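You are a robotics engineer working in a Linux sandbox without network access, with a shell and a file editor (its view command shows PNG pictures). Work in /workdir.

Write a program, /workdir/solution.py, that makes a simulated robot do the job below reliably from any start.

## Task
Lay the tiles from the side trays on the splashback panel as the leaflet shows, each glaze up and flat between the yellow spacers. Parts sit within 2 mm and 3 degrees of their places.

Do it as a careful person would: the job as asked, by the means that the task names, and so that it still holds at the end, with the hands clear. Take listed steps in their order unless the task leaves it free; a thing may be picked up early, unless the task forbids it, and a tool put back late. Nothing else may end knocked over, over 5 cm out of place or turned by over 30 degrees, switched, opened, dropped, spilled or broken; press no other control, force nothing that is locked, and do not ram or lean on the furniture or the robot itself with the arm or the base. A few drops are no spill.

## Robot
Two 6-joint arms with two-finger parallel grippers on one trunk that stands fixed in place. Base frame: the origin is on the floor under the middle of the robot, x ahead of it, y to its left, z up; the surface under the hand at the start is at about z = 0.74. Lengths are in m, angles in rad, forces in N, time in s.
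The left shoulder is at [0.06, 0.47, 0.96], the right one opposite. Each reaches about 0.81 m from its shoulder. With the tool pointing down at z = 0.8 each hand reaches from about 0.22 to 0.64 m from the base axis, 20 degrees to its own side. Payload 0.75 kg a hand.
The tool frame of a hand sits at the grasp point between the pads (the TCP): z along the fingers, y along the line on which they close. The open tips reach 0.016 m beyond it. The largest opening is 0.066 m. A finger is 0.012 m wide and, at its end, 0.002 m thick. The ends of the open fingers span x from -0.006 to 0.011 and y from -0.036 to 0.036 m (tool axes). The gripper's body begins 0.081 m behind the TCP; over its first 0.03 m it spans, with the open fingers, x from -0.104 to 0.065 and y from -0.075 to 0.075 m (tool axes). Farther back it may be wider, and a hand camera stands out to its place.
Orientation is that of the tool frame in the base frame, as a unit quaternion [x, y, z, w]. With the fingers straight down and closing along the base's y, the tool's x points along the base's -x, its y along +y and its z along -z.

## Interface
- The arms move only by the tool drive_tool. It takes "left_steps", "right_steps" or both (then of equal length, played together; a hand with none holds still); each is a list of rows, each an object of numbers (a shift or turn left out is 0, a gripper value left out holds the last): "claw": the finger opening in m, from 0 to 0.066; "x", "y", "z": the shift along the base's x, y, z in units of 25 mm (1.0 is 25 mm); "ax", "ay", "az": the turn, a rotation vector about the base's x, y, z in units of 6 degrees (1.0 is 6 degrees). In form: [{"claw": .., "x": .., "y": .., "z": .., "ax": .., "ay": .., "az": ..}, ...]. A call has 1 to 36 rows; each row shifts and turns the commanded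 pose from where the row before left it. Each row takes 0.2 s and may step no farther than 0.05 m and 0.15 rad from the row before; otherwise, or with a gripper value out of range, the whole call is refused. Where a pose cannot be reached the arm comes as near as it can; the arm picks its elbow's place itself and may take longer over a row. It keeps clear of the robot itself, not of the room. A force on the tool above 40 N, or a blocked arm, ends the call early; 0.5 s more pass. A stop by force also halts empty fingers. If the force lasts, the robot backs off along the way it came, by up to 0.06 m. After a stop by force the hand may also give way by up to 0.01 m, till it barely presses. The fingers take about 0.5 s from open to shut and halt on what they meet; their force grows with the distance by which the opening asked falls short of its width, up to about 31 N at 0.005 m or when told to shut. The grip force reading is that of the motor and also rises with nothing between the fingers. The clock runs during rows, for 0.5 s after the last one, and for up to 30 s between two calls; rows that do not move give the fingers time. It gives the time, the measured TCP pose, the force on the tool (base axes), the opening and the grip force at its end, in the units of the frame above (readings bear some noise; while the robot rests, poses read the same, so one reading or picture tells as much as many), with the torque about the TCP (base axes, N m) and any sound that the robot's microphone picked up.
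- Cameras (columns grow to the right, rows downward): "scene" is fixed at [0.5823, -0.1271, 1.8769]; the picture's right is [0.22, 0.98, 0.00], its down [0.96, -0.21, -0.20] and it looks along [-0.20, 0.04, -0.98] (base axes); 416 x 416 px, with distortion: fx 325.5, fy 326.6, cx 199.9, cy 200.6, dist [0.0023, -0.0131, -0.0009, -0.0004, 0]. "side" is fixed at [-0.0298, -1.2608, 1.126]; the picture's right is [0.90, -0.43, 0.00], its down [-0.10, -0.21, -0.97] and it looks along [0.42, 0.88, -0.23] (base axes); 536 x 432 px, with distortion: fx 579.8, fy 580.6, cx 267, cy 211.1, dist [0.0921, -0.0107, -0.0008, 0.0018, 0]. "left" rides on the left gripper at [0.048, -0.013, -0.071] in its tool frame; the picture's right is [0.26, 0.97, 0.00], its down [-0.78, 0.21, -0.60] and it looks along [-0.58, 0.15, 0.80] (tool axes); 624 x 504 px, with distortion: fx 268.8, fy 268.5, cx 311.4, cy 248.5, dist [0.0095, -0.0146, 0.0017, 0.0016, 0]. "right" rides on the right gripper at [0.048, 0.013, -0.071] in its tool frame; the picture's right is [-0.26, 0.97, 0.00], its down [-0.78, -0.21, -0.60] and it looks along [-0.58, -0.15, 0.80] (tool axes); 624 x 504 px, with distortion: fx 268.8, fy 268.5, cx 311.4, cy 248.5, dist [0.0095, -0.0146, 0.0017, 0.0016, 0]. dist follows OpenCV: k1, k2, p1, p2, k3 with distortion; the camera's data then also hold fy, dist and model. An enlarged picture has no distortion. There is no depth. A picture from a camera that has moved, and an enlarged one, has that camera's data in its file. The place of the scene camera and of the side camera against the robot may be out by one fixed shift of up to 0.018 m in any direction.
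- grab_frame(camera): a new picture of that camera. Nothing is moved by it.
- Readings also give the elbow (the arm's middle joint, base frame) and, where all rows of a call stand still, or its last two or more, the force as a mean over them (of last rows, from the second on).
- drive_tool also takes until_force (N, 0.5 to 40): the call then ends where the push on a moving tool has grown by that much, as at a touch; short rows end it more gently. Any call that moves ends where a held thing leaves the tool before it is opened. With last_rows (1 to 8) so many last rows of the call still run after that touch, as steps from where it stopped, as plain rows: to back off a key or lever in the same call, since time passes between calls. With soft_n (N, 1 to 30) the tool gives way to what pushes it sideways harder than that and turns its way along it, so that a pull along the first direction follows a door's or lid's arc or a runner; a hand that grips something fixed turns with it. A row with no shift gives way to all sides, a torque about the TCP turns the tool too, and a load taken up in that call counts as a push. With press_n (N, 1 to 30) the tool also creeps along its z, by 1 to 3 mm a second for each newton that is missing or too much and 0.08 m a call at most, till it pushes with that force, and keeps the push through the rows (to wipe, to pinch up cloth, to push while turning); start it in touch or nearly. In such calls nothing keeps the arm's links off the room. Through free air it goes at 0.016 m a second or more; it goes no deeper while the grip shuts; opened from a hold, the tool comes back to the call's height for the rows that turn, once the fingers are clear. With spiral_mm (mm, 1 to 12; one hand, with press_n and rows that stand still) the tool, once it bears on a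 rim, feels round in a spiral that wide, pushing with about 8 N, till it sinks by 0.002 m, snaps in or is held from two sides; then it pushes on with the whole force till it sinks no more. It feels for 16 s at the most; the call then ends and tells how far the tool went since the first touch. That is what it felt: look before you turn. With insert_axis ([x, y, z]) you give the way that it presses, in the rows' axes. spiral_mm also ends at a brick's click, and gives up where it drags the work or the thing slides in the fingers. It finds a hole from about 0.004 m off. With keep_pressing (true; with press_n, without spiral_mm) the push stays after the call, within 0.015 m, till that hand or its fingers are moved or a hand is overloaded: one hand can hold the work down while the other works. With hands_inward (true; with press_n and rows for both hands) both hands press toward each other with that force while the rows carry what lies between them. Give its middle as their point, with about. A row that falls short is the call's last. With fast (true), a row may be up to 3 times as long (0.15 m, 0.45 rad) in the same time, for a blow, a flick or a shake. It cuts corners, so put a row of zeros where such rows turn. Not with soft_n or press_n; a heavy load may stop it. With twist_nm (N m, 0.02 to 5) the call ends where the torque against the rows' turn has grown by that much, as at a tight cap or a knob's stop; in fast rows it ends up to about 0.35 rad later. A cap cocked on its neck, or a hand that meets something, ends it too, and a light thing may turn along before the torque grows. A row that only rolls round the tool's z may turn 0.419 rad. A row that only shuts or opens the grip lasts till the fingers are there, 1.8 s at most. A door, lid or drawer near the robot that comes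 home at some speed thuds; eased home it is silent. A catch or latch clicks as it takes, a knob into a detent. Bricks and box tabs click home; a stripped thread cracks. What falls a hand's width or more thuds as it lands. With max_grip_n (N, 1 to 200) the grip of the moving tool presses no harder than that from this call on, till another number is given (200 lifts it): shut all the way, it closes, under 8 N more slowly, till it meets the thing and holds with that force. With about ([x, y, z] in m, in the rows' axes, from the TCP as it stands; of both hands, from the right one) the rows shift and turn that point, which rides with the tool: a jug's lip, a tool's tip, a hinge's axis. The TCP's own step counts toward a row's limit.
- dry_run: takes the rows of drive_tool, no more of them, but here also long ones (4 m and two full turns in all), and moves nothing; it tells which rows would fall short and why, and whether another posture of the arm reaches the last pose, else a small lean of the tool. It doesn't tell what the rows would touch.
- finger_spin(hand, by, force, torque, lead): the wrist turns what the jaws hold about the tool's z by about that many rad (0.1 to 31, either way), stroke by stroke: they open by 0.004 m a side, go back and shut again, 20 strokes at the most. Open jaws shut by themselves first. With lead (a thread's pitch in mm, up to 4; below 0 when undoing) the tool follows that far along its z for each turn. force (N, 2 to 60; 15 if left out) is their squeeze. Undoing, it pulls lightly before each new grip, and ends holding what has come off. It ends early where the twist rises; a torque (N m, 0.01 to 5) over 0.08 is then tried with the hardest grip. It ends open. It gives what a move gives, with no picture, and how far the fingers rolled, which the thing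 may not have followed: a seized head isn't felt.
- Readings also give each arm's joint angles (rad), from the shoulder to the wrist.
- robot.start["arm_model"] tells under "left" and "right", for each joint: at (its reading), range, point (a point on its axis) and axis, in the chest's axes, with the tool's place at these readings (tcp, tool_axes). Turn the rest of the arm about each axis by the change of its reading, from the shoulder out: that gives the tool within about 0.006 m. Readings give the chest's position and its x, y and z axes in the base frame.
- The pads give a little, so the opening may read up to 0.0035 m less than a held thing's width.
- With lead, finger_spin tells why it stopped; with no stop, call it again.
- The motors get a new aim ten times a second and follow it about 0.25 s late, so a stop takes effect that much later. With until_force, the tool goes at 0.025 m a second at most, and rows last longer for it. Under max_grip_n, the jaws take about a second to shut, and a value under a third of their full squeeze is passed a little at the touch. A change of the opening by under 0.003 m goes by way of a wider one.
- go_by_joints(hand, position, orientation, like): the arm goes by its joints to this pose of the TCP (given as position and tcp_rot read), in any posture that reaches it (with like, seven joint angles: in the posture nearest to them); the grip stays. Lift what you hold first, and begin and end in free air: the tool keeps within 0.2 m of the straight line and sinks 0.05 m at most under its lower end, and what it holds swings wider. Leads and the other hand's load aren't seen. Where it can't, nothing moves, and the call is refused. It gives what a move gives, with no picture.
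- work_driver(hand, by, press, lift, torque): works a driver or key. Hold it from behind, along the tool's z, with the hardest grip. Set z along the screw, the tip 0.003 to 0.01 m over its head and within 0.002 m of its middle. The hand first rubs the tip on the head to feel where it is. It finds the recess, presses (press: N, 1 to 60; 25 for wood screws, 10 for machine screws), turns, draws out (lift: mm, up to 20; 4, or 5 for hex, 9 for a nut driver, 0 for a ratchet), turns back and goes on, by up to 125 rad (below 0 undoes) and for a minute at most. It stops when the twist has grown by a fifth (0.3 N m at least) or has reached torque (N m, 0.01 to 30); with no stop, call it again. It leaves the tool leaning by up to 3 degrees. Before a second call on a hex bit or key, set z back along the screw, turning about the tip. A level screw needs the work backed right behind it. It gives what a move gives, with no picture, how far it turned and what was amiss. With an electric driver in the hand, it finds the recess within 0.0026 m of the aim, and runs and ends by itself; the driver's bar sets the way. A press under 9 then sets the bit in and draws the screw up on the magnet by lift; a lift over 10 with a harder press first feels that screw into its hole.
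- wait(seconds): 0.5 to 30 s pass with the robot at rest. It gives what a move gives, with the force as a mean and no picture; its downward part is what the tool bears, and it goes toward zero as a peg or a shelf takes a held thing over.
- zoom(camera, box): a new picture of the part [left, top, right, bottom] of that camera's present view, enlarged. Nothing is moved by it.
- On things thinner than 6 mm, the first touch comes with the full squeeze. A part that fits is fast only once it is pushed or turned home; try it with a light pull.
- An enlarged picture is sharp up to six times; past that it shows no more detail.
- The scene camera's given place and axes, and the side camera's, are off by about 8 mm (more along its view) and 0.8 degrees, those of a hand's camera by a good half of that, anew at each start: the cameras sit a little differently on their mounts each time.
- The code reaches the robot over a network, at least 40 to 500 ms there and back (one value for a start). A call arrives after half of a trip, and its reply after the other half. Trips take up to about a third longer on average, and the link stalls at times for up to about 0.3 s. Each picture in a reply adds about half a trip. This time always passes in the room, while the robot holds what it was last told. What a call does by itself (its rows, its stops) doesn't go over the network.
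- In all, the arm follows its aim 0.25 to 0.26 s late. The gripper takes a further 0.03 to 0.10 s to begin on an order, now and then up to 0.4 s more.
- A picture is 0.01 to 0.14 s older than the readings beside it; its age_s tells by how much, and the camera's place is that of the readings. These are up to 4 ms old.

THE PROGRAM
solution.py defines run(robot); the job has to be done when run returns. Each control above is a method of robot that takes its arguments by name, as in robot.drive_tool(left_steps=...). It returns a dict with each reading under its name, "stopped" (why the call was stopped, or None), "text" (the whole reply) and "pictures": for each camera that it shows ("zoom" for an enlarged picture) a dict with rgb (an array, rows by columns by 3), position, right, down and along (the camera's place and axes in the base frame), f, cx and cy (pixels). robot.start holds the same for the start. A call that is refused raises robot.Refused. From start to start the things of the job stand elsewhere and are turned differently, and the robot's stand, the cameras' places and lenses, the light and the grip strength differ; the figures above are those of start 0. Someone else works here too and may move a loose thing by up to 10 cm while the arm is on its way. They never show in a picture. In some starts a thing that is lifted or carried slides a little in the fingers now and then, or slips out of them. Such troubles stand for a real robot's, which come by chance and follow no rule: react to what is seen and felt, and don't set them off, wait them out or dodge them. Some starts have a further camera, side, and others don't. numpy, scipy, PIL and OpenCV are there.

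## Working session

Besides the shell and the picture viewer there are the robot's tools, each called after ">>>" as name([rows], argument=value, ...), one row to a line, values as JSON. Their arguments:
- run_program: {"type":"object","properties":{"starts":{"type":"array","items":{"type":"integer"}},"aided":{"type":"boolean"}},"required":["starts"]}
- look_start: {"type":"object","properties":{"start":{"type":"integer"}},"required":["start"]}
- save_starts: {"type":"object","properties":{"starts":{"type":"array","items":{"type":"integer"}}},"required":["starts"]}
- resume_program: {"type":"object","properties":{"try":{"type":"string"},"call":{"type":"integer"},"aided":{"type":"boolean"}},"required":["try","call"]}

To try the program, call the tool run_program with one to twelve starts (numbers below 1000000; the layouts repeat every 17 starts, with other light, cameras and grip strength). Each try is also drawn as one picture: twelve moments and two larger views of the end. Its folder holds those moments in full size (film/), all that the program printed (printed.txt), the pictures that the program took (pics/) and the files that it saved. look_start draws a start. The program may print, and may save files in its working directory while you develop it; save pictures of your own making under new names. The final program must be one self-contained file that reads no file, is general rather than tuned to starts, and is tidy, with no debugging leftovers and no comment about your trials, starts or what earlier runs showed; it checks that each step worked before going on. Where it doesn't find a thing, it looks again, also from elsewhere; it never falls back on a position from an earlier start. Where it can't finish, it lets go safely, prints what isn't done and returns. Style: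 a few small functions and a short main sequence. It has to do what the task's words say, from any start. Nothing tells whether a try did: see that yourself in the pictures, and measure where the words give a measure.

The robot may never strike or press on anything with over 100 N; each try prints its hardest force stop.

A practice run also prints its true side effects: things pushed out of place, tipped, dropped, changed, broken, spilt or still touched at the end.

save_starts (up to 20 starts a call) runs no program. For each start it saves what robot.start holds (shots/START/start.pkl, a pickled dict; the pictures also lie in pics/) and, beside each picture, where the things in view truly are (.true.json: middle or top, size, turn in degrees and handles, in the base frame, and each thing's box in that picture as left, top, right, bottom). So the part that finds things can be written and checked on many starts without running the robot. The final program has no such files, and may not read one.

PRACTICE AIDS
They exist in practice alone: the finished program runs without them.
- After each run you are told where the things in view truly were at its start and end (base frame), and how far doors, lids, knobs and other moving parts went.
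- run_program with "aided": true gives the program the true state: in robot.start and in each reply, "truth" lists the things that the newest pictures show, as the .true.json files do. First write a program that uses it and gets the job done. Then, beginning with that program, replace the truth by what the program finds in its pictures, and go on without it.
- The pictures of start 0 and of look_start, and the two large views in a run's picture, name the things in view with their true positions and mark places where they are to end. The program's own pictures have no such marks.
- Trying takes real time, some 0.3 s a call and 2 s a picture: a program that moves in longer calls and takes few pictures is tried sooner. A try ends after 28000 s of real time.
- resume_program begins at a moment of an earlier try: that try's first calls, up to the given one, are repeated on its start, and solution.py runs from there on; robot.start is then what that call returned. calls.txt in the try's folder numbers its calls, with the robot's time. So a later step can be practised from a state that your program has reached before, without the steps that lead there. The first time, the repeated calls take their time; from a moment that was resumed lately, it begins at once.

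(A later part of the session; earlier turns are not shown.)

```bash
cd /workdir && head -c 9000 runs/010_start0/notes.txt
```

```text
panel [ 424.51 -219.21  761.      0.      0.      0.84]
first fix right panel 0.97 16 [ -3.68  31.75   8.32  13.79   0.76 -45.39   4.67  -3.6    1.12]
first fix left panel 0.99 13 [  8.48  26.58   3.46 -76.46  -2.97 -14.99   1.93   4.18  -0.22]
survey 18 whi(0.67 2.07 0.99) bla(0.66 0.67 1.03) bla(0.65 0.73 1.03) whi(0.65 2.05 1.00) blu(0.65 1.11 2.30) whi(0.64 2.08 1.00) whi(0.64 2.08 1.00) bla(0.63 0.82 1.02) whi(0.63 2.08 1.00) whi(0.63 2.02 0.99) whi(0.62 2.01 1.00) whi(0.62 2.05 1.00) whi(0.61 2.03 1.00) whi(0.61 2.03 1.00) whi(0.61 2.05 1.00) blu(0.61 1.20 2.01) whi(0.60 2.05 1.00) blu(0.53 1.43 1.58) unshown []
MOVE (2, 5) white right stage [ 630.   -476.22   15.  ] lean 18 back 1 t 30.9
 spot 1.00 [-6.54 -1.96 -2.3   0.01 -0.48 -2.17]
 pick 0.011 1.00 [ 0.19 -0.07 -0.53] [-0.42 -0.17 -0.01] white [82.49 84.16 80.78] [58.41 52.37 44.43] [2.2, -0.3, 4.8]
 pick 0 1.00 [-0.94  0.32 -1.15] [-0.27  0.09  0.06] white [69.23 70.32 68.21] [50.56 45.61 37.06] [-1.0, 0.5, 3.6]
  held 1.00 0.00 [ 0.02 -0.11  0.14 -0.14 -0.03  0.03] depth 6.3 0.0471
MOVE (2, 5) white left direct [363.48   0.     0.  ] lean 18 back 1 t 53.0
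 spot 1.00 [ 1.44  0.45  0.17  0.27 -1.15  0.06]
 pick 0.011 1.00 [ 0.98 -2.77  1.87] [ 0.73 -0.01 -0.28] white [75.91 84.57 78.82] [59.2  57.08 45.83] [-0.9, -0.1, 3.4]
 pick 0 1.00 [0.89 0.68 0.87] [-0.01 -0.25  0.07] white [74.07 83.44 77.27] [61.78 59.11 47.97] [-0.5, 0.7, 3.1]
  held 1.00 0.00 [ 0.15 -0.01  0.17 -0.13 -0.01  0.06] depth 4.3 0.0468
  held 0.93 0.00 [-0.02 -0.07 -0.01  0.01 -0.01  0.02] depth 4.3 0.0468
 lay 28.0 panel 0.96 4 [-1.14  2.74 27.59 -0.52  0.28  0.33] aside 2.88 above 27.9 [2.7, -2.2, 3.2]
  held 0.83 0.83 [-0.04 -0.01  0.02  0.01 -0.03  0.02] depth 4.3 0.0468
 lay 12.0 panel 0.97 3 [-0.9   1.1   7.49 -0.08 -0.07 -0.19] aside 1.17 above 7.6 [-14.7, 12.5, 3.2]
  held 0.99 0.00 [-0.05 -0.01  0.01  0.01  0.01  0.01] depth 4.3 0.0468
 lay 2.5 panel 0.97 2 [-0.93  0.3   3.63  0.44  0.09  0.21] aside 1.01 above 3.8 [-15.6, 15.5, 2.9]
 laid 0.94 panel 0.97 4 [ 0.33  0.36  0.19 -0.12 -0.24 -0.06] white
MOVE (2, 4) white right direct [ 610.5  -407.22  -72.01] lean 45 back 7 t 89.2
 spot 1.00 [ 3.47 -4.09  1.65  0.55 -0.22 -1.39]
 pick 0.011 1.00 [ 1.6   0.29 -1.24] [ 0.14 -0.4  -0.18] white [86.27 86.57 83.69] [62.21 54.72 46.19] [-14.4, -5.8, 5.5]
 pick 0 1.00 [0.31 1.25 1.14] [-0.18 -0.03  0.44] white [69.13 68.8  66.38] [53.52 47.4  39.25] [-11.4, -3.3, 5.3]
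 pick 0 1.00 [-0.31 -0.94 -0.46] [ 0.4  -0.    0.11] white [76.7  76.9  73.75] [60.33 53.84 44.86] [-14.9, -5.2, 5.5]
  held 1.00 1.00 [ 0.07  0.02 -0.59 -0.02  2.16 -0.07] depth 5.2 0.0468
TROUBLE the right arm stopped: stopped in row 10 (right hand): the held thing left the tool; the commanded pose is now the measured one
survey 17 whi(0.71 1.96 0.99) whi(0.66 2.06 0.99) bla(0.66 0.67 1.03) bla(0.66 0.73 1.03) whi(0.65 2.04 0.99) blu(0.65 1.11 2.29) whi(0.64 2.08 0.99) whi(0.64 2.08 0.99) whi(0.63 2.08 1.00) bla(0.63 0.82 1.03) whi(0.62 2.01 1.00) whi(0.62 2.03 1.00) whi(0.62 2.05 1.00) whi(0.61 2.03 1.00) blu(0.60 1.21 2.01) whi(0.60 2.05 1.00) blu(0.53 1.44 1.58) unshown []
MOVE (2, 4) white right stage [ 588.97 -265.22   21.  ] lean 18 back 1 t 148.0
 spot 0.56 [-1.55  0.87  6.57 -1.13  1.44  7.7 ]
TROUBLE a tile is not where it was
survey 17 whi(0.71 1.96 0.99) whi(0.67 2.06 1.00) bla(0.66 0.67 1.02) bla(0.65 0.73 1.03) whi(0.65 2.04 0.99) blu(0.65 1.11 2.30) whi(0.64 2.07 1.00) whi(0.64 2.07 0.99) bla(0.63 0.82 1.03) whi(0.63 2.08 1.00) whi(0.63 2.01 0.99) whi(0.61 2.04 1.00) whi(0.61 2.03 1.00) whi(0.61 2.03 1.00) blu(0.61 1.20 2.02) whi(0.60 2.05 1.00) blu(0.53 1.44 1.58) unshown []
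MOVE (2, 4) white right stage [ 588.97 -265.22   21.  ] lean 18 back 1 t 165.0
 spot 0.57 [-1.35  1.7   6.2  -0.94  1.65  7.65]
TROUBLE a tile is not where it was
survey 17 whi(0.71 1.95 0.99) whi(0.67 2.06 0.99) bla(0.66 0.67 1.03) bla(0.65 0.73 1.03) whi(0.65 2.04 1.00) blu(0.65 1.11 2.29) whi(0.64 2.08 1.00) whi(0.64 2.07 0.99) bla(0.63 0.83 1.03) whi(0.63 2.07 1.00) whi(0.62 2.00 1.00) whi(0.61 2.04 1.00) whi(0.61 2.03 1.00) whi(0.61 2.03 0.99) blu(0.61 1.21 2.01) whi(0.60 2.04 0.99) blu(0.53 1.44 1.59) unshown []
MOVE (2, 4) white right stage [ 588.97 -265.22   21.  ] lean 18 back 1 t 182.0
 spot 0.60 [-1.48  0.21  6.87 -1.01  1.66  7.88]
TROUBLE a tile is not where it was
survey 17 whi(0.71 1.96 0.99) whi(0.66 2.06 1.00) bla(0.66 0.67 1.02) bla(0.66 0.73 1.02) whi(0.65 2.04 1.00) blu(0.65 1.11 2.29) whi(0.64 2.07 0.99) whi(0.64 2.07 1.00) whi(0.63 2.08 1.00) bla(0.63 0.82 1.03) whi(0.62 2.01 0.99) whi(0.62 2.04 0.99) whi(0.62 2.03 1.00) whi(0.61 2.03 1.00) blu(0.61 1.20 2.01) whi(0.60 2.05 0.99) blu(0.53 1.44 1.59) unshown []
MOVE (2, 4) white right stage [ 588.97 -265.22   21.  ] lean 18 back 1 t 198.9
 spot 0.58 [ 7.81 -0.26  1.17 -1.39  1.12  8.  ]
TROUBLE a tile is not where it was
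survey 17 whi(0.72 1.96 0.99) whi(0.66 2.06 1.00) bla(0.66 0.67 1.02) whi(0.65 2.04 1.00) bla(0.65 0.73 1.03) blu(0.65 1.11 2.28) whi(0.64 2.07 1.00) whi(0.64 2.07 0.99) whi(0.63 2.08 1.00) bla(0.63 0.82 1.03) whi(0.62 2.01 1.00) whi(0.61 2.04 0.99) whi(0.61 2.03 1.00) whi(0.61 2.03 0.99) blu(0.61 1.20 2.01) whi(0.60 2.05 0.99) blu(0.53 1.43 1.58) unshown []
```

```bash
cd /workdir && ls && wc -l src/*.py && cat src/a_base.py src/b_view.py
```

```text
__pycache__
a.py
dbg.py
dev.py
e1.py
e2.py
e3.py
e3lib.py
e4.py
e5.py
fing.py
geo.py
m.py
mk.sh
mont.py
mounts.pkl
pics
runs
shots
show.py
solution.py
src
start0
t_fing.py
t_fit.py
t_geo.py
t_geo2.py
t_panel.py
t_pitch.py
t_prof.py
t_tiles.py
t_z.py
tr.py
v
x0.py
   64 src/a_base.py
  118 src/b_view.py
  118 src/c_panel.py
  129 src/d_tiles.py
  240 src/e_arm.py
  410 src/f_job.py
 1079 total
"""Lays the tiles of the two side trays on the splashback panel, row by row as the leaflet shows."""
import itertools

import cv2
import numpy as np
from scipy.spatial.transform import Rotation

MM = 0.001
DEG = np.pi / 180
TABLE_Z, TRAY_Z, BED_Z = 0.740, 0.744, 0.761
HALF, THICK, BEVEL, GLAZE = 24 * MM, 10 * MM, 1 * MM, 3 * MM
PITCH = 51.5 * MM
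# A spacer's bar: half length, half width, half width of its ridge, height of shoulder and ridge.
BAR = np.array([10, 1.22, 0.35, 2.8, 5.0]) * MM
TIP_Z = 16 * MM
SPACERS = np.array([[i * PITCH, j * PITCH, 0] for i in range(4) for j in range(7)])


# ---------------------------------------------------------------- poses

def rot(v):
    return cv2.Rodrigues(np.asarray(v, float))[0]


def rvec(R):
    return Rotation.from_matrix(R).as_rotvec()


def pose(p=(0, 0, 0), R=np.eye(3)):
    T = np.eye(4)
    T[:3, :3], T[:3, 3] = R, p
    return T


def flat(x, y, z, yaw=0.0):
    return pose((x, y, z), rot([0, 0, yaw]))


def inv(T):
    return pose(-T[:3, :3].T @ T[:3, 3], T[:3, :3].T)


def apply(T, X):
    return np.asarray(X) @ T[:3, :3].T + T[:3, 3]


def twist(T):
    return np.r_[T[:3, 3], rvec(T[:3, :3])]


def untwist(v):
    return pose(v[:3], rot(v[3:]))


def raised(T, dz):
    return pose((0, 0, dz)) @ T


def yaw_of(T):
    return np.arctan2(T[1, 0] - T[0, 1], T[0, 0] + T[1, 1])


def norm(v):
    return np.linalg.norm(v, axis=-1)


# ---------------------------------------------------------------- pictures

class View:
    """A picture with its lens; T is the camera's place as given with it."""

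    def __init__(self, pic):
        self.rgb = pic["rgb"].astype(np.float32)
        self.size = np.array(self.rgb.shape[1::-1])
        self.f = np.array([pic["f"], pic.get("fy", pic["f"])])
        self.c = np.array([pic["cx"], pic["cy"]])
        self.dist = pic.get("dist")
        u, _, vt = np.linalg.svd(np.c_[pic["right"], pic["down"], pic["along"]])
        self.T = pose(pic["position"], u @ vt)
        self.yellow = (self.rgb[..., 0] + self.rgb[..., 1]) / 2 - self.rgb[..., 2]
        self.tones = np.dstack([self.rgb.mean(2), 2.5 * (self.rgb[..., 0] - self.rgb[..., 2])])
        self.hidden = np.zeros(self.rgb.shape[:2], np.float32)
        self.spacer_mask = cv2.dilate(self.yellow_mask().astype(np.float32), np.ones((7, 7)))

    def px(self, T, X):
        """Pixels of the points X of a thing whose pose in the camera's frame is T."""
        C = apply(T, X)
        p = C[..., :2] / np.maximum(C[..., 2:], 2 * MM)
        if self.dist is not None:
            k1, k2, p1, p2, k3 = self.dist
            x, y = np.clip(p[..., 0], -2, 2), np.clip(p[..., 1], -2, 2)
            r = np.minimum(x * x + y * y, 2.5)
            p = p * (1 + r * (k1 + r * (k2 + r * k3)))[..., None] + np.stack(
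                [2 * p1 * x * y + p2 * (r + 2 * x * x), p1 * (r + 2 * y * y) + 2 * p2 * x * y], -1)
        return p * self.f + self.c

    def on_plane(self, T, uv, z):
        """Where the rays of these pixels meet the level z of a thing at T."""
        C = inv(T)
        ray = np.c_[(uv - self.c) / self.f, np.ones(len(uv))] @ C[:3, :3].T
        return C[:3, 3] + ray * ((z - C[2, 3]) / np.minimum(ray[:, 2], -0.02))[:, None]

    def sees(self, uv, margin=3):
        inside = ((uv > margin) & (uv < self.size - 1 - margin)).all(-1)
        return inside & (sample(self.hidden, uv) < 0.01)

    def yellow_mask(self):
        grey = np.percentile(self.yellow, 30)
        red, green = self.rgb[..., 0], self.rgb[..., 1]
        return (self.yellow - grey > 25 + 0.22 * green) & (red > 0.85 * green) & (red < 1.5 * green)


def sample(img, uv):
    """The picture's values at pixels uv of any shape."""
    pts = np.clip(uv, -1e4, 1e4).reshape(-1, 2).astype(np.float32)
    count = len(pts)
    pts = np.pad(pts, ((0, 1024 - count % 1024), (0, 0))).reshape(-1, 1024, 2)
    out = cv2.remap(img, pts, None, cv2.INTER_LINEAR, borderMode=cv2.BORDER_REPLICATE)
    return out.reshape((-1,) + img.shape[2:])[:count].reshape(uv.shape[:-1] + img.shape[2:])


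def depth_inside(poly, uv):
    """How far the pixels lie inside a convex polygon (below 0 outside)."""
    d = np.roll(poly, -1, 0) - poly
    n = np.c_[-d[:, 1], d[:, 0]] / np.maximum(norm(d), 1e-9)[:, None]
    return ((uv[:, None] - poly) * n).sum(-1).min(1)


def hull_of(uv):
    return cv2.convexHull(uv.astype(np.float32), returnPoints=False)[:, 0]


def edge_points(view, T, segments, spacing):
    """Points along 3D segments, their segment numbers, and the picture's normals there."""
    segments = np.asarray(segments).reshape(-1, 2, 3)
    ends = view.px(T, segments)
    d = ends[:, 1] - ends[:, 0]
    count = np.minimum(norm(d) // spacing, 60).astype(int)
    k = np.repeat(np.arange(len(segments)), count)
    t = (np.arange(len(k)) - np.repeat(np.cumsum(count) - count, count) + 0.7) / (count[k] + 0.4)
    X = segments[k, 0] + t[:, None] * (segments[k, 1] - segments[k, 0])
    return X, k, np.c_[d[k, 1], -d[k, 0]] / np.maximum(norm(d[k]), 1e-9)[:, None]


def slopes(img, uv, n, reach, along=1.5):
    """Offsets along the normals, and the picture's slope at each of them."""
    s = np.arange(-reach - 1.5, reach + 1.6, 0.5)
    pts = uv[:, None] + s[:, None] * n[:, None]
    side = along * np.c_[-n[:, 1], n[:, 0]][:, None]
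    profile = (sample(img, pts) + sample(img, pts + side) + sample(img, pts - side)) / 3
    return s[2:-2], profile[:, 4:] - profile[:, :-4]


def peaks(s, strength):
    """Offset and height of the best peak in each row, with a preference for the nearer."""
    mid = strength[:, 1:-1]
    top = (mid >= strength[:, :-2]) & (mid > strength[:, 2:])
    i = (mid * top * (1 - 0.5 * (s[1:-1] / s[-1]) ** 2)).argmax(1)
    row = np.arange(len(i))
    a, b, c = (strength[row, i + k] for k in range(3))
    shift = 0.25 * (a - c) / np.minimum(a - 2 * b + c, -1e-6)
    return s[i + 1] + np.clip(shift, -0.25, 0.25), b * top[row, i]


def jacobian(view, T, X, n):
    """How the points X move along the picture's normals n as their thing shifts and turns."""
    uv = view.px(T, X)
    return np.stack([((view.px(T @ untwist(e), X) - uv) * n).sum(1) / 1e-5 for e in np.eye(6) * 1e-5], 1)


def align(view, T, X, n, goal, weight, scale, prior, sigma):
    """Shifts the pose till the points X fall on their goals, measured along n; returns pose and misses."""
    for _ in range(5):
        miss, J = ((goal - view.px(T, X)) * n).sum(1), jacobian(view, T, X, n)
        w = weight / (1 + (miss / scale) ** 2) ** 2 / (2 * max(scale, 1.0)) ** 2
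        H = (J.T * w) @ J + np.diag(1 / sigma ** 2)
        T = T @ untwist(np.linalg.solve(H, J.T @ (w * miss) + twist(inv(T) @ prior) / sigma ** 2))
    return T, ((goal - view.px(T, X)) * n).sum(1)


def spread(shift, turn):
    return np.r_[np.ones(3) * shift * MM, np.ones(3) * turn * DEG]
```

```bash
cd /workdir && cat src/c_panel.py src/d_tiles.py
```

```text
# ---------------------------------------------------------------- the panel

def cell_pose(cell):
    """A laid tile's place in the panel's frame; rows count from the near edge, columns from the right."""
    return pose(((cell[0] + 0.5) * PITCH, (cell[1] + 0.5) * PITCH, 0))


def spacer_bars():
    length, width, ridge, shoulder, height = BAR
    bar = np.array([[a * length, b * w, z] for w, z in ((width, 0), (width, shoulder), (ridge, height))
                    for a in (-1, 1) for b in (-1, 1)])
    return bar, bar[:, [1, 0, 2]]


def behind_tiles(T, X, tiles, margin=0.8 * MM):
    """Which of the points X a tile hides from the camera; T and the tiles' poses share a frame."""
    hidden = np.zeros(len(X), bool)
    low, high = np.array([-HALF, -HALF, 0]) - margin, np.array([HALF, HALF, THICK]) + margin
    for tile in tiles:
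        P, eye = apply(inv(tile), X), inv(T @ tile)[:3, 3]
        d = eye - P
        d[abs(d) < 1e-9] = 1e-9
        a, b = (low - P) / d, (high - P) / d
        enter, leave = np.minimum(a, b).max(1), np.maximum(a, b).min(1)
        hidden |= (leave > np.maximum(enter, 0)) & (enter < 1)
    return hidden


def spacer_outline(view, T, tiles, origin):
    """Visible points on the spacers' outlines, with normals and spacer numbers."""
    parts = [(np.zeros((0, 3)), np.zeros((0, 2)), np.zeros(0, int))]
    centres = view.px(T, SPACERS - origin)
    near = (apply(T, SPACERS - origin)[:, 2] > 0.025) & (abs(centres - view.size / 2) < view.size / 2 + 30).all(1)
    for number in np.flatnonzero(near):
        bars = [bar + SPACERS[number] - origin for bar in spacer_bars()]
        uvs = [view.px(T, bar) for bar in bars]
        hulls = [hull_of(uv) for uv in uvs]
        for a, b in ((0, 1), (1, 0)):
            pairs = [(i, j) for i, j in zip(hulls[a], np.roll(hulls[a], -1)) if max(i, j) > 3]
            X, _, n = edge_points(view, T, bars[a][np.array(pairs)], 3.0)
            keep = depth_inside(uvs[b][hulls[b]], view.px(T, X)) < -2.5
            parts.append((X[keep], n[keep], np.full(keep.sum(), number)))
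    X, n, number = (np.concatenate(part) for part in zip(*parts))
    keep = view.sees(view.px(T, X)) & ~behind_tiles(T, X, [pose(-origin) @ tile for tile in tiles])
    return X[keep], n[keep], number[keep]


def fit_panel(view, T, tiles, origin, reaches=(18, 9, 4, 2.5, 2)):
    """Refines the panel's pose in the camera's frame; returns it, the share of edges found and the spacers used."""
    T = prior = T @ pose(origin)
    for reach in reaches:
        X, n, number = spacer_outline(view, T, tiles, origin)
        if len(X) < 12:
            return T @ pose(-origin), 0.0, 0
        uv = view.px(T, X)
        s, slope = slopes(view.yellow, uv, n, reach, 1.0)
        offset, height = peaks(s, -slope)
        weight = np.clip((height - 12) / 25, 0, 1)
        T, miss = align(view, T, X, n, uv + offset[:, None] * n, weight, max(reach / 2.5, 0.7), prior, spread(10, 2))
    good = (abs(miss) < 0.8) & (weight > 0.2)
    view.last = X + origin, n, uv + offset[:, None] * n, weight, miss
    return T @ pose(-origin), good.mean(), int((np.bincount(number[good], minlength=1) >= 5).sum())


def yellow_blobs(view, T):
    """Middles of the spacer-sized yellow patches, in the frame of a level thing at T."""
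    mask = cv2.morphologyEx(view.yellow_mask().astype(np.uint8), cv2.MORPH_CLOSE, np.ones((3, 3)))
    _, _, stats, middles = cv2.connectedComponentsWithStats(mask)
    X = view.on_plane(T, middles[1:], 3 * MM)
    extent = stats[1:, 2:4].max(1) * apply(T, X)[:, 2] / view.f[0]
    keep = (extent > 2.5 * MM) & (extent < 40 * MM) & (stats[1:, 4] >= 4)
    return X[keep], middles[1:][keep]


def find_panel(view):
    """The panel's pose in the base frame, from the spacers in a picture of the scene camera; or None."""
    blobs = yellow_blobs(view, inv(view.T) @ pose((0, 0, BED_Z)))[0] @ [1, 1j, 0]
    steps = (blobs[:, None] - blobs).ravel()
    steps = steps[abs(abs(steps) - PITCH) < 5 * MM]
    if len(steps) < 20:
        return None
    grid = SPACERS @ [1, 1j, 0]
    turned = grid * np.exp(1j * np.angle((steps ** 4).sum()) / 4)
    origins = (blobs[:, None] - turned).ravel()
    gaps = abs(origins[:, None, None] + turned[:, None] - blobs)
    best = gaps[np.minimum(gaps.min(2), 12 * MM).sum(1).argmin()]
    found = best.min(1) < 8 * MM
    rows, columns = found.reshape(4, 7).sum(1), found.reshape(4, 7).sum(0)
    if found.sum() < 16 or min(rows[0], rows[-1]) < 2 or min(columns[0], columns[-1]) < 1:
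        return None
    a, b = grid[found], blobs[best.argmin(1)[found]]
    yaw = np.angle(((b - b.mean()) * np.conj(a - a.mean())).sum())
    origin = b.mean() - a.mean() * np.exp(1j * yaw)
    return flat(origin.real, origin.imag, BED_Z, yaw)


def match_spacers(view, T, tiles, origin, limit):
    """Coarse pose of the panel: the shift, up to limit, and then the pose that put the spacers on yellow patches."""
    blobs, uv = yellow_blobs(view, T)
    tops = SPACERS + [0, 0, 3 * MM]
    shown = view.sees(view.px(T, tops), 5) & ~behind_tiles(T, tops + [0, 0, 2 * MM], tiles, 0)
    shifts = (blobs[:, None] - tops[shown]).reshape(-1, 3)
    shifts = shifts[norm(shifts) < limit]
    if not len(shifts):
        return T
    gaps = norm(blobs[:, None] - tops - shifts[:, None, None]).min(2)
    cost = np.minimum(gaps, 18 * MM).sum(1) + 0.2 * norm(shifts)
    T = prior = T @ pose(shifts[cost.argmin()] + origin)
    for gate in (16 * MM, 10 * MM, 7 * MM):
        gaps = norm(view.on_plane(T, uv, 3 * MM)[:, None] - (tops - origin))
        keep = gaps.min(1) < gate
        X = np.repeat(tops[gaps.argmin(1)[keep]] - origin, 2, 0)
        n = np.tile(np.eye(2), (keep.sum(), 1))
        scale = 0.4 * gate * view.f[0] / norm(T[:3, 3])
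        T, _ = align(view, T, X, n, np.repeat(uv[keep], 2, 0), 40.0, scale, prior, spread(10, 3))
    return T @ pose(-origin)


# ---------------------------------------------------------------- tiles

def ring(half, z):
    return np.array([[1, 1, 0], [-1, 1, 0], [-1, -1, 0], [1, -1, 0]]) * half + [0, 0, z]


BODY = np.r_[ring(HALF, 0), ring(HALF, THICK - BEVEL), ring(HALF - BEVEL, THICK)]
TOP_EDGE, FOOT_EDGE, GLAZE_EDGE = range(3)


def tile_outline(view, T, others=()):
    """Visible points on a tile's outline and on the lower border of its glaze, with normals, kinds and edge numbers."""
    hull = hull_of(view.px(T, BODY))
    pairs = np.c_[hull, np.roll(hull, -1)]
    segments = np.where((pairs.min(1) < 4)[:, None, None], np.minimum(BODY, [1, 1, THICK - GLAZE])[pairs], BODY[pairs])
    kinds = [FOOT_EDGE if pair.min() < 4 else TOP_EDGE for pair in pairs]
    glaze, eye = ring(HALF, THICK - GLAZE), inv(T)[:3, 3]
    for a, b in zip(np.roll(glaze, -1, 0), glaze):
        if eye @ ((a + b) * [1, 1, 0]) / (2 * HALF) > HALF + 0.06 * norm(eye):
            segments = np.r_[segments, [[a, b]]]
            kinds.append(GLAZE_EDGE)
    X, k, n = edge_points(view, T, segments, 4.0)
    kind, uv = np.array(kinds)[k], view.px(T, X)
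    away = np.where((kind == GLAZE_EDGE)[:, None], view.px(T, X - [0, 0, MM]) - uv, n)
    n = n * np.sign((away * n).sum(1))[:, None]
    keep = view.sees(uv) & ~behind_tiles(T, X, others, -0.3 * MM)
    keep &= (kind == TOP_EDGE) | (sample(view.spacer_mask, uv) == 0)
    return X[keep], n[keep], kind[keep], k[keep]


def tile_edges(view, T, others, reach):
    """Outline points, normals, offsets along them and how much each offset looks like that edge (0 to 1)."""
    X, n, kind, edge = tile_outline(view, T, others)
    if len(X) < 25:
        return None
    s, slope = slopes(view.tones, view.px(T, X), n, reach)
    order = np.arange(len(X))
    near = (edge[:, None] == edge) & (abs(order[:, None] - order) <= 3)
    slope = np.tensordot(near / near.sum(1, keepdims=True), slope, 1)
    strength = np.maximum(np.choose(kind[:, None], [norm(slope), -slope[..., 1], slope[..., 1]]), 0)
    return X, n, s, strength ** 1.5 / (strength ** 1.5 + 14 ** 1.5)


def search_tile(view, T, others, sigma, reach):
    """The pose near T on which most edges agree, out of many that are each drawn through a few of them."""
    edges = tile_edges(view, T, others, reach)
    if edges is None:
        return T
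    X, n, s, strength = edges
    J, dice = jacobian(view, T, X, n) * sigma, np.random.default_rng(0)
    top = (strength >= np.roll(strength, 1, 1)) & (strength > np.roll(strength, -1, 1))
    odds = np.cumsum(top * strength ** 3 + 1e-9, 1)
    rows = dice.integers(len(X), size=(1500, 9))
    offsets = s[(odds[rows] < dice.random(rows.shape + (1,)) * odds[rows, -1:]).sum(2)]
    Jt = J[rows].transpose(0, 2, 1)
    moves = np.r_[np.linalg.solve(Jt @ J[rows] + np.eye(6), Jt @ offsets[..., None])[..., 0], np.zeros((1, 6))]
    columns = np.clip(np.rint((moves @ J.T - s[0]) * 2).astype(int), 0, len(s) - 1)
    wide = cv2.dilate(strength, np.ones((1, 3)))
    score = wide[np.arange(len(X)), columns].mean(1) - 0.012 * (moves ** 2).sum(1)
    return T @ untwist(moves[score.argmax()] * sigma)


def fit_tile(view, T, others=(), sigma=spread(3, 2), reach=28):
    """Refines a tile's pose in the camera's frame; returns it and the share of its edges that were found."""
    prior, T = T, search_tile(view, T, others, sigma, reach)
    for reach in (4, 2.5, 2):
        edges = tile_edges(view, T, others, reach)
        if edges is None:
            return prior, 0.0
        X, n, s, strength = edges
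        offset, weight = peaks(s, strength)
        goal = view.px(T, X) + offset[:, None] * n
        T, miss = align(view, T, X, n, goal, weight ** 2, reach / 2.5, prior, sigma)
    view.tile_last = X, n, goal, weight, miss
    return T, ((abs(miss) < 1.2) & (weight > 0.25)).mean()


def square_scores(image, known, step):
    """For a picture from above: how well each pixel fits as the middle of a tile's top, and at which turn."""
    size, half = len(image), HALF / step
    smooth = cv2.GaussianBlur(image, (0, 0), 0.8)
    gx, gy = cv2.Sobel(smooth, -1, 1, 0), cv2.Sobel(smooth, -1, 0, 1)
    level = 12 + 0.25 * cv2.blur(smooth.max(2), (5, 5))
    length, middle = int(1.7 * half) | 1, ((size - 1) / 2,) * 2
    best, turns = np.zeros((2, size, size), np.float32)
    for degrees in range(0, 90, 3):
        c, s = np.cos(degrees * DEG), np.sin(degrees * DEG)
        across = [np.abs(g).max(2) / 4 for g in (float(c) * gx + float(s) * gy, float(c) * gy - float(s) * gx)]
        turn = cv2.getRotationMatrix2D(middle, degrees, 1)
        seen = cv2.warpAffine(known, turn, (size, size))
        sides, insides = [], []
        for axis, box in enumerate([(1, length), (length, 1)]):
            edge = np.maximum(across[axis] - 2 * across[1 - axis], 0)
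            edge = cv2.warpAffine(edge / (edge + 0.4 * level), turn, (size, size)) * seen
            line = (cv2.blur(edge, box) + 0.02) / (cv2.blur(seen, box) + 0.1)
            sides += [np.roll(line, sign * round(half), 1 - axis) for sign in (-1, 1)]
            insides.append(cv2.blur(edge, (length - 4, length - 4)))
        score = np.prod(sides, 0) ** 0.25 - 1.5 * np.maximum(*insides)
        score = cv2.warpAffine(score, turn, (size, size), flags=cv2.WARP_INVERSE_MAP | cv2.INTER_LINEAR)
        turns[score > best] = degrees * DEG
        best = np.maximum(best, score)
    return best, turns


def find_squares(view, T, radius, least=0.3, step=MM):
    """Poses of the level tiles that lie within the radius of a place T, in that place's frame, the clearest first."""
    count = round((radius + 1.5 * HALF) / step)
    y, x = np.mgrid[-count:count + 1, -count:count + 1] * step
    X = np.stack([x, y, np.full_like(x, THICK)], -1)
    uv = view.px(T, X)
    known = cv2.erode((view.sees(uv) & (apply(T, X)[..., 2] > 0.02)).astype(np.float32), np.ones((3, 3)))
    score, turns = square_scores(sample(view.rgb, uv), known, step)
    score[np.hypot(x, y) > radius] = 0
    found = []
    while score.max() > least:
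        at = np.unravel_index(score.argmax(), score.shape)
        found.append((flat(x[at], y[at], 0, turns[at]), score[at]))
        score[np.hypot(x - x[at], y - y[at]) < 1.6 * HALF] = 0
    return found


def glaze_of(view, T):
    """The median colour of a tile's top, or None where too little of it shows."""
    grid = np.linspace(-0.8, 0.8, 9) * HALF
    uv = view.px(T, [[x, y, THICK] for x in grid for y in grid])
    seen = view.sees(uv)
    return np.median(sample(view.rgb, uv[seen]), 0) if seen.sum() > 20 else None
```

```bash
cd /workdir && cat src/e_arm.py
```

```text
# ---------------------------------------------------------------- the arms

SHOULDER = np.array([0.06, 0.47, 0.96])
UPPER_ARM, FOREARM, HAND = 0.3059, 0.300, 0.1997
# Joints: waist, upper arm from the vertical, elbow's bend, forearm's roll, wrist's bend, tool's roll.
LOWEST = np.array([-1.7, -0.9, 0.15, -1.7, 0.3, -2.9])
HIGHEST = np.array([1.7, 1.385, 2.6, 1.7, 2.12, 2.9])
SLACK, BACK_OFF = np.array([[1.5, 19, 3, 3, 3, 3], [4, 21, 9, 9, 9, 9]]) * 1e-3
USUAL_ERRORS = np.array([0, 0.025, 0, 0, 0, 0, 0, 0, 0])
CLOSE_VIEW, FINGER_VIEW = [104, 30, 520, 366], [156, 90, 468, 342]


class Trouble(Exception):
    """A step did not work out."""


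def tool_turn(yaw, lean):
    """Fingers down, closing across the direction yaw and leaning out along it."""
    return rot([0, 0, yaw]) @ rot([0, np.pi - lean, 0])


def finger_lines(width):
    """The outlines of both fingers as the hand's camera sees them, in the tool frame."""
    line = np.array([[12.3, 19.3, -24], [4.3, 1.5, 16], [4.3, 0, 16], [-5.7, 0, 16], [-23.1, 4.8, -34]]) * MM
    line[:, 1] += width / 2 + 0.1 * MM
    return line[::-1], line * [1, -1, 1]


def fit_fingers(views, widths, T):
    """The tool's pose in the camera's frame, from pictures of the fingers, and the share of edges found."""
    def outline(view, width):
        lines = [np.stack([line[:-1], line[1:]], 1) for line in finger_lines(width)]
        X, _, n = edge_points(view, T, lines, 4.0)
        return X[X[:, 2] > -5 * MM], n[X[:, 2] > -5 * MM]

    steps = np.arange(-18, 18.1, 1.5) * MM
    shifts, score = np.array(list(itertools.product(steps, repeat=3))), 0
    for view, width in zip(views, widths):
        X, n = (part[::3] for part in outline(view, width))
        light = np.minimum(cv2.GaussianBlur(view.rgb[..., 1], (0, 0), 2), np.percentile(view.rgb[..., 1], 50))
        uv = view.px(T, X + shifts[:, None])
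        score = score + (sample(light, uv + 5 * n) - sample(light, uv - 5 * n)).mean(1)
    T = prior = T @ pose(shifts[score.argmax()])
    for reach in (12, 6, 3, 2):
        parts = []
        for view, width in zip(views, widths):
            X, n = outline(view, width)
            uv = view.px(T, X)
            offset, height = peaks(*slopes(view.rgb[..., 1], uv, n, reach))
            parts.append((X, n, uv + offset[:, None] * n, np.clip((height - 8) / 25, 0, 1) * view.sees(uv)))
        X, n, goal, weight = (np.concatenate(part) for part in zip(*parts))
        T, miss = align(views[0], T, X, n, goal, weight, max(reach / 2.5, 0.8), prior, spread(5, 1))
    return T, ((abs(miss) < 1) & (weight > 0.1)).mean()


class Arm:
    """One arm. Its joint angles are those asked for; what its camera sees tells where they really put the tool."""

    def __init__(self, robot, name):
        self.robot, self.name, self.side = robot, name, 1 if name == "left" else -1
        self.shoulder = SHOULDER * [1, self.side, 1]
        self.reading = robot.start
        self.mount = inv(self.read_pose()) @ View(robot.start["pictures"][name]).T
        self.q, self.aim, self.parked = None, None, False
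        self.way, self.errors = np.ones(6), USUAL_ERRORS
        self.fixes, self.recent = [], []

    def read_pose(self):
        turn = Rotation.from_quat(self.reading[self.name + "_tcp_rot"]).as_matrix()
        return pose(self.reading[self.name + "_position"], turn)

    @property
    def width(self):
        return self.reading[self.name + "_width"]

    def forward(self, q):
        """The tool's pose at these joint angles, and how it moves with each of them."""
        R, p, joints = np.eye(3), self.shoulder, []
        for angle, axis, length in zip(q, (2, 1, 1, 2, 1, 2), (0, UPPER_ARM, FOREARM, 0, HAND, 0)):
            joints.append((R[:, axis], p))
            R = R @ rot(np.eye(3)[axis] * angle)
            p = p + R[:, 2] * length
        axes, points = np.array(joints).transpose(1, 0, 2)
        return pose(p, R), np.c_[np.cross(axes, p - points), axes].T

    def inverse(self, T):
        """Joint angles for a pose; out of reach, those of the arm stretched toward it."""
        x, y, z = T[:3, 3] - HAND * T[:3, 2] - self.shoulder
        bend = np.arccos(np.clip((x * x + y * y + z * z - UPPER_ARM ** 2 - FOREARM ** 2) / (2 * UPPER_ARM * FOREARM), -1, 1))
        waist = np.arctan2(y, x)
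        upper = np.arctan2(np.hypot(x, y), z) - np.arctan2(FOREARM * np.sin(bend), UPPER_ARM + FOREARM * np.cos(bend))
        M = (rot([0, 0, waist]) @ rot([0, upper + bend, 0])).T @ T[:3, :3]
        return np.array([waist, upper, bend, np.arctan2(M[1, 2], M[0, 2]), np.arccos(np.clip(M[2, 2], -1, 1)),
                         np.arctan2(M[2, 1], -M[2, 0])])

    def solve(self, T):
        """The joint angles to ask for, so that the tool really comes to T."""
        return self.inverse(pose(-self.errors[6:]) @ T) - self.errors[:6]

    def true_pose(self):
        return pose(self.errors[6:]) @ self.forward(self.q + self.errors[:6])[0]

    def room(self, T):
        """How far the joints stay from their limits at T; below 0 if it is out of reach."""
        q = self.solve(T)
        return min((q - LOWEST).min(), (HIGHEST - q).min())

    def tune(self, around):
        """Fits joint offsets and a shift to the places where the tool was seen, above all those near these angles."""
        sigma = np.r_[0.02, 0.03, 0.03, 0.05, 0.05, 0.05, np.ones(3) * 10 * MM]
        for _ in range(3):
            H, g = np.diag(1 / sigma ** 2), (USUAL_ERRORS - self.errors) / sigma ** 2
            for i, (q, seen) in enumerate(self.recent + self.fixes):
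                T, J = self.forward(q + self.errors[:6])
                J = np.c_[J, np.eye(6, 3)]
                miss = np.r_[seen[:3, 3] - T[:3, 3] - self.errors[6:], rvec(seen[:3, :3] @ T[:3, :3].T)]
                w = 1 / (spread(5, 1.5) * ((0.04 if i < len(self.recent) else 0.5) + norm(q - around))) ** 2
                H, g = H + (J.T * w) @ J, g + J.T @ (w * miss)
            self.errors = self.errors + np.linalg.solve(H, g)

    def learn(self, thing, seen):
        """Takes in that a thing of known pose shows at the pose 'seen' in the camera's frame."""
        self.recent.append((self.q, thing @ inv(seen) @ inv(self.mount)))
        self.tune(self.q)

    def drive(self, aims, claw=None, **options):
        """Moves through these joint angles, one row or more for each."""
        rows, last, self.parked = [], self.forward(self.aim)[0], False
        for aim in np.clip(aims, LOWEST - 0.1, HIGHEST + 0.03):
            T = self.forward(aim)[0]
            step = np.r_[(T[:3, 3] - last[:3, 3]) / 0.025, rvec(T[:3, :3] @ last[:3, :3].T) / (6 * DEG)]
            count = int(max(norm(step[:3]) / 1.9, norm(step[3:]) / 1.4)) + 1
            row = dict(zip(("x", "y", "z", "ax", "ay", "az"), (step / count).tolist()))
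            rows += [row if claw is None else dict(row, claw=float(claw))] * count
            last, self.aim = T, aim
        for first in range(0, len(rows), 36):
            self.reading = self.robot.drive_tool(**{self.name + "_steps": rows[first:first + 36]}, **options)
            if self.reading["stopped"]:
                self.aim = None
                raise Trouble("the %s arm stopped: %s" % (self.name, self.reading["stopped"]))

    def jump(self, T):
        """Goes by the joints to a pose in free air, which also makes the commanded pose known."""
        self.reading = self.robot.go_by_joints(
            hand=self.name, position=T[:3, 3].tolist(), orientation=Rotation.from_matrix(T[:3, :3]).as_quat().tolist(),
            like=list(self.reading[self.name + "_joint angles"]))
        self.q = self.aim = self.inverse(T)

    def park(self):
        """Goes up and aside, out of the way of the other arm and of the scene camera."""
        if self.parked:
            return
        aside = pose((0.22, 0.74 * self.side, 1.0), tool_turn(45 * DEG * self.side, 0))
        if self.aim is None:
            rise = np.clip(0.88 - self.read_pose()[2, 3], 0, 0.12)
            self.reading = self.robot.drive_tool(**{self.name + "_steps": [{"z": rise / 0.1}] * 4})
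            self.jump(aside)
        else:
            self.lift(np.clip(0.83 - self.true_pose()[2, 3], 0.01, 0.08))
            self.travel(aside)
        self.parked = True

    def holds(self):
        return 0.043 < self.width < 0.0495 and self.reading[self.name + "_gripper_force"] > 8

    def route(self, start, goal):
        """Poses from start to goal, the wrist on a straight line and the tool no lower than that between its ends."""
        turn = rvec(goal[:3, :3] @ start[:3, :3].T)
        a, b = (apply(T, [0, 0, -HAND]) for T in (start, goal))
        count = int(max(norm(goal[:3, 3] - start[:3, 3]) / 0.035, norm(b - a) / 0.035, norm(turn) / 0.12)) + 1
        path = []
        for t in np.linspace(0, 1, count + 1)[1:]:
            T = pose(a + t * (b - a), rot(t * turn) @ start[:3, :3]) @ pose((0, 0, HAND))
            T[2, 3] = start[2, 3] + t * (goal[2, 3] - start[2, 3])
            path.append(T)
        return path

    def arrival(self, goal, rise):
        """Aims that come down to the goal, so that each joint takes up its slack from the same side each time."""
        self.q, above = self.solve(goal), self.solve(raised(goal, rise))
        self.way = np.where(abs(self.q - above) > 0.08 * rise, np.sign(self.q - above), self.way)
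        back, aim = above - self.way * BACK_OFF, self.q + self.way * SLACK
        return [back, back, above + self.way * SLACK, (above + self.q) / 2 + self.way * SLACK, aim, aim, aim]

    def settle(self, goal, claw=None, rise=7 * MM):
        self.drive(self.arrival(goal, rise), claw)

    def travel(self, goal, claw=None):
        """Goes across to a pose above the work."""
        hub = pose((0.42, 0.32 * self.side, 0.9), tool_turn(0, 0))
        above = raised(goal, 5 * MM)
        path = self.route(self.true_pose(), above)
        if min(map(self.room, path[:-1] or path)) < -0.03:
            path = self.route(self.true_pose(), hub) + self.route(hub, above)
        start = [self.solve(T) for T in path]
        for fix in self.recent[-1:]:
            self.fixes = [old for old in self.fixes if norm(old[0] - fix[0]) > 0.2] + [fix]
        self.recent = []
        self.tune(self.solve(goal))
        change = self.solve(above) - start[-1]
        aims = [q + change * (i + 1) / len(start) - SLACK * [0, 1, 0, 0, 0, 0] for i, q in enumerate(start)]
        self.drive(aims + self.arrival(goal, 5 * MM), claw)

    def lift(self, height, claw=None):
        """Goes straight up."""
        start, q = self.true_pose(), self.q
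        path = [self.solve(raised(start, z)) for z in (0, min(height, 8 * MM), min(height, 20 * MM), height)]
        way = np.where(abs(path[-1] - q) > 0.08 * height, np.sign(path[-1] - q), self.way)
        self.q = path[-1]
        self.drive([q + way * SLACK for q in path], claw)

    def grip(self, claw, **options):
        self.drive([self.aim] * 2, claw, **options)

    def look(self, box=CLOSE_VIEW):
        """A picture of the hand's camera, with the fingers masked and the camera where it is believed to be."""
        reply = self.robot.zoom(camera=self.name, box=box) if box else self.robot.grab_frame(camera=self.name)
        view = View(reply["pictures"]["zoom" if box else self.name])
        view.T = self.true_pose() @ self.mount
        for line in finger_lines(self.width):
            uv = view.px(inv(self.mount), line)
            uv[[0, -1]] += 4 * (uv[[0, -1]] - uv[[1, -2]])
            cv2.fillPoly(view.hidden, [uv.round().astype(np.int32)], 1)
        view.hidden = cv2.dilate(view.hidden, np.ones((9, 9)))
        return view

    def calibrate(self):
        """Finds how the camera sits on the hand from the outlines of the fingers; tells whether that worked."""
        views, widths = [], []
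        for claw in (0.03, 0.06):
            self.drive([self.aim] * 4, claw)
            views.append(self.look(FINGER_VIEW))
            views[-1].hidden[:] = 0
            widths.append(self.width)
        T, share = fit_fingers(views, widths, inv(self.mount))
        if share > 0.7:
            self.mount = inv(T)
        return share > 0.7
```

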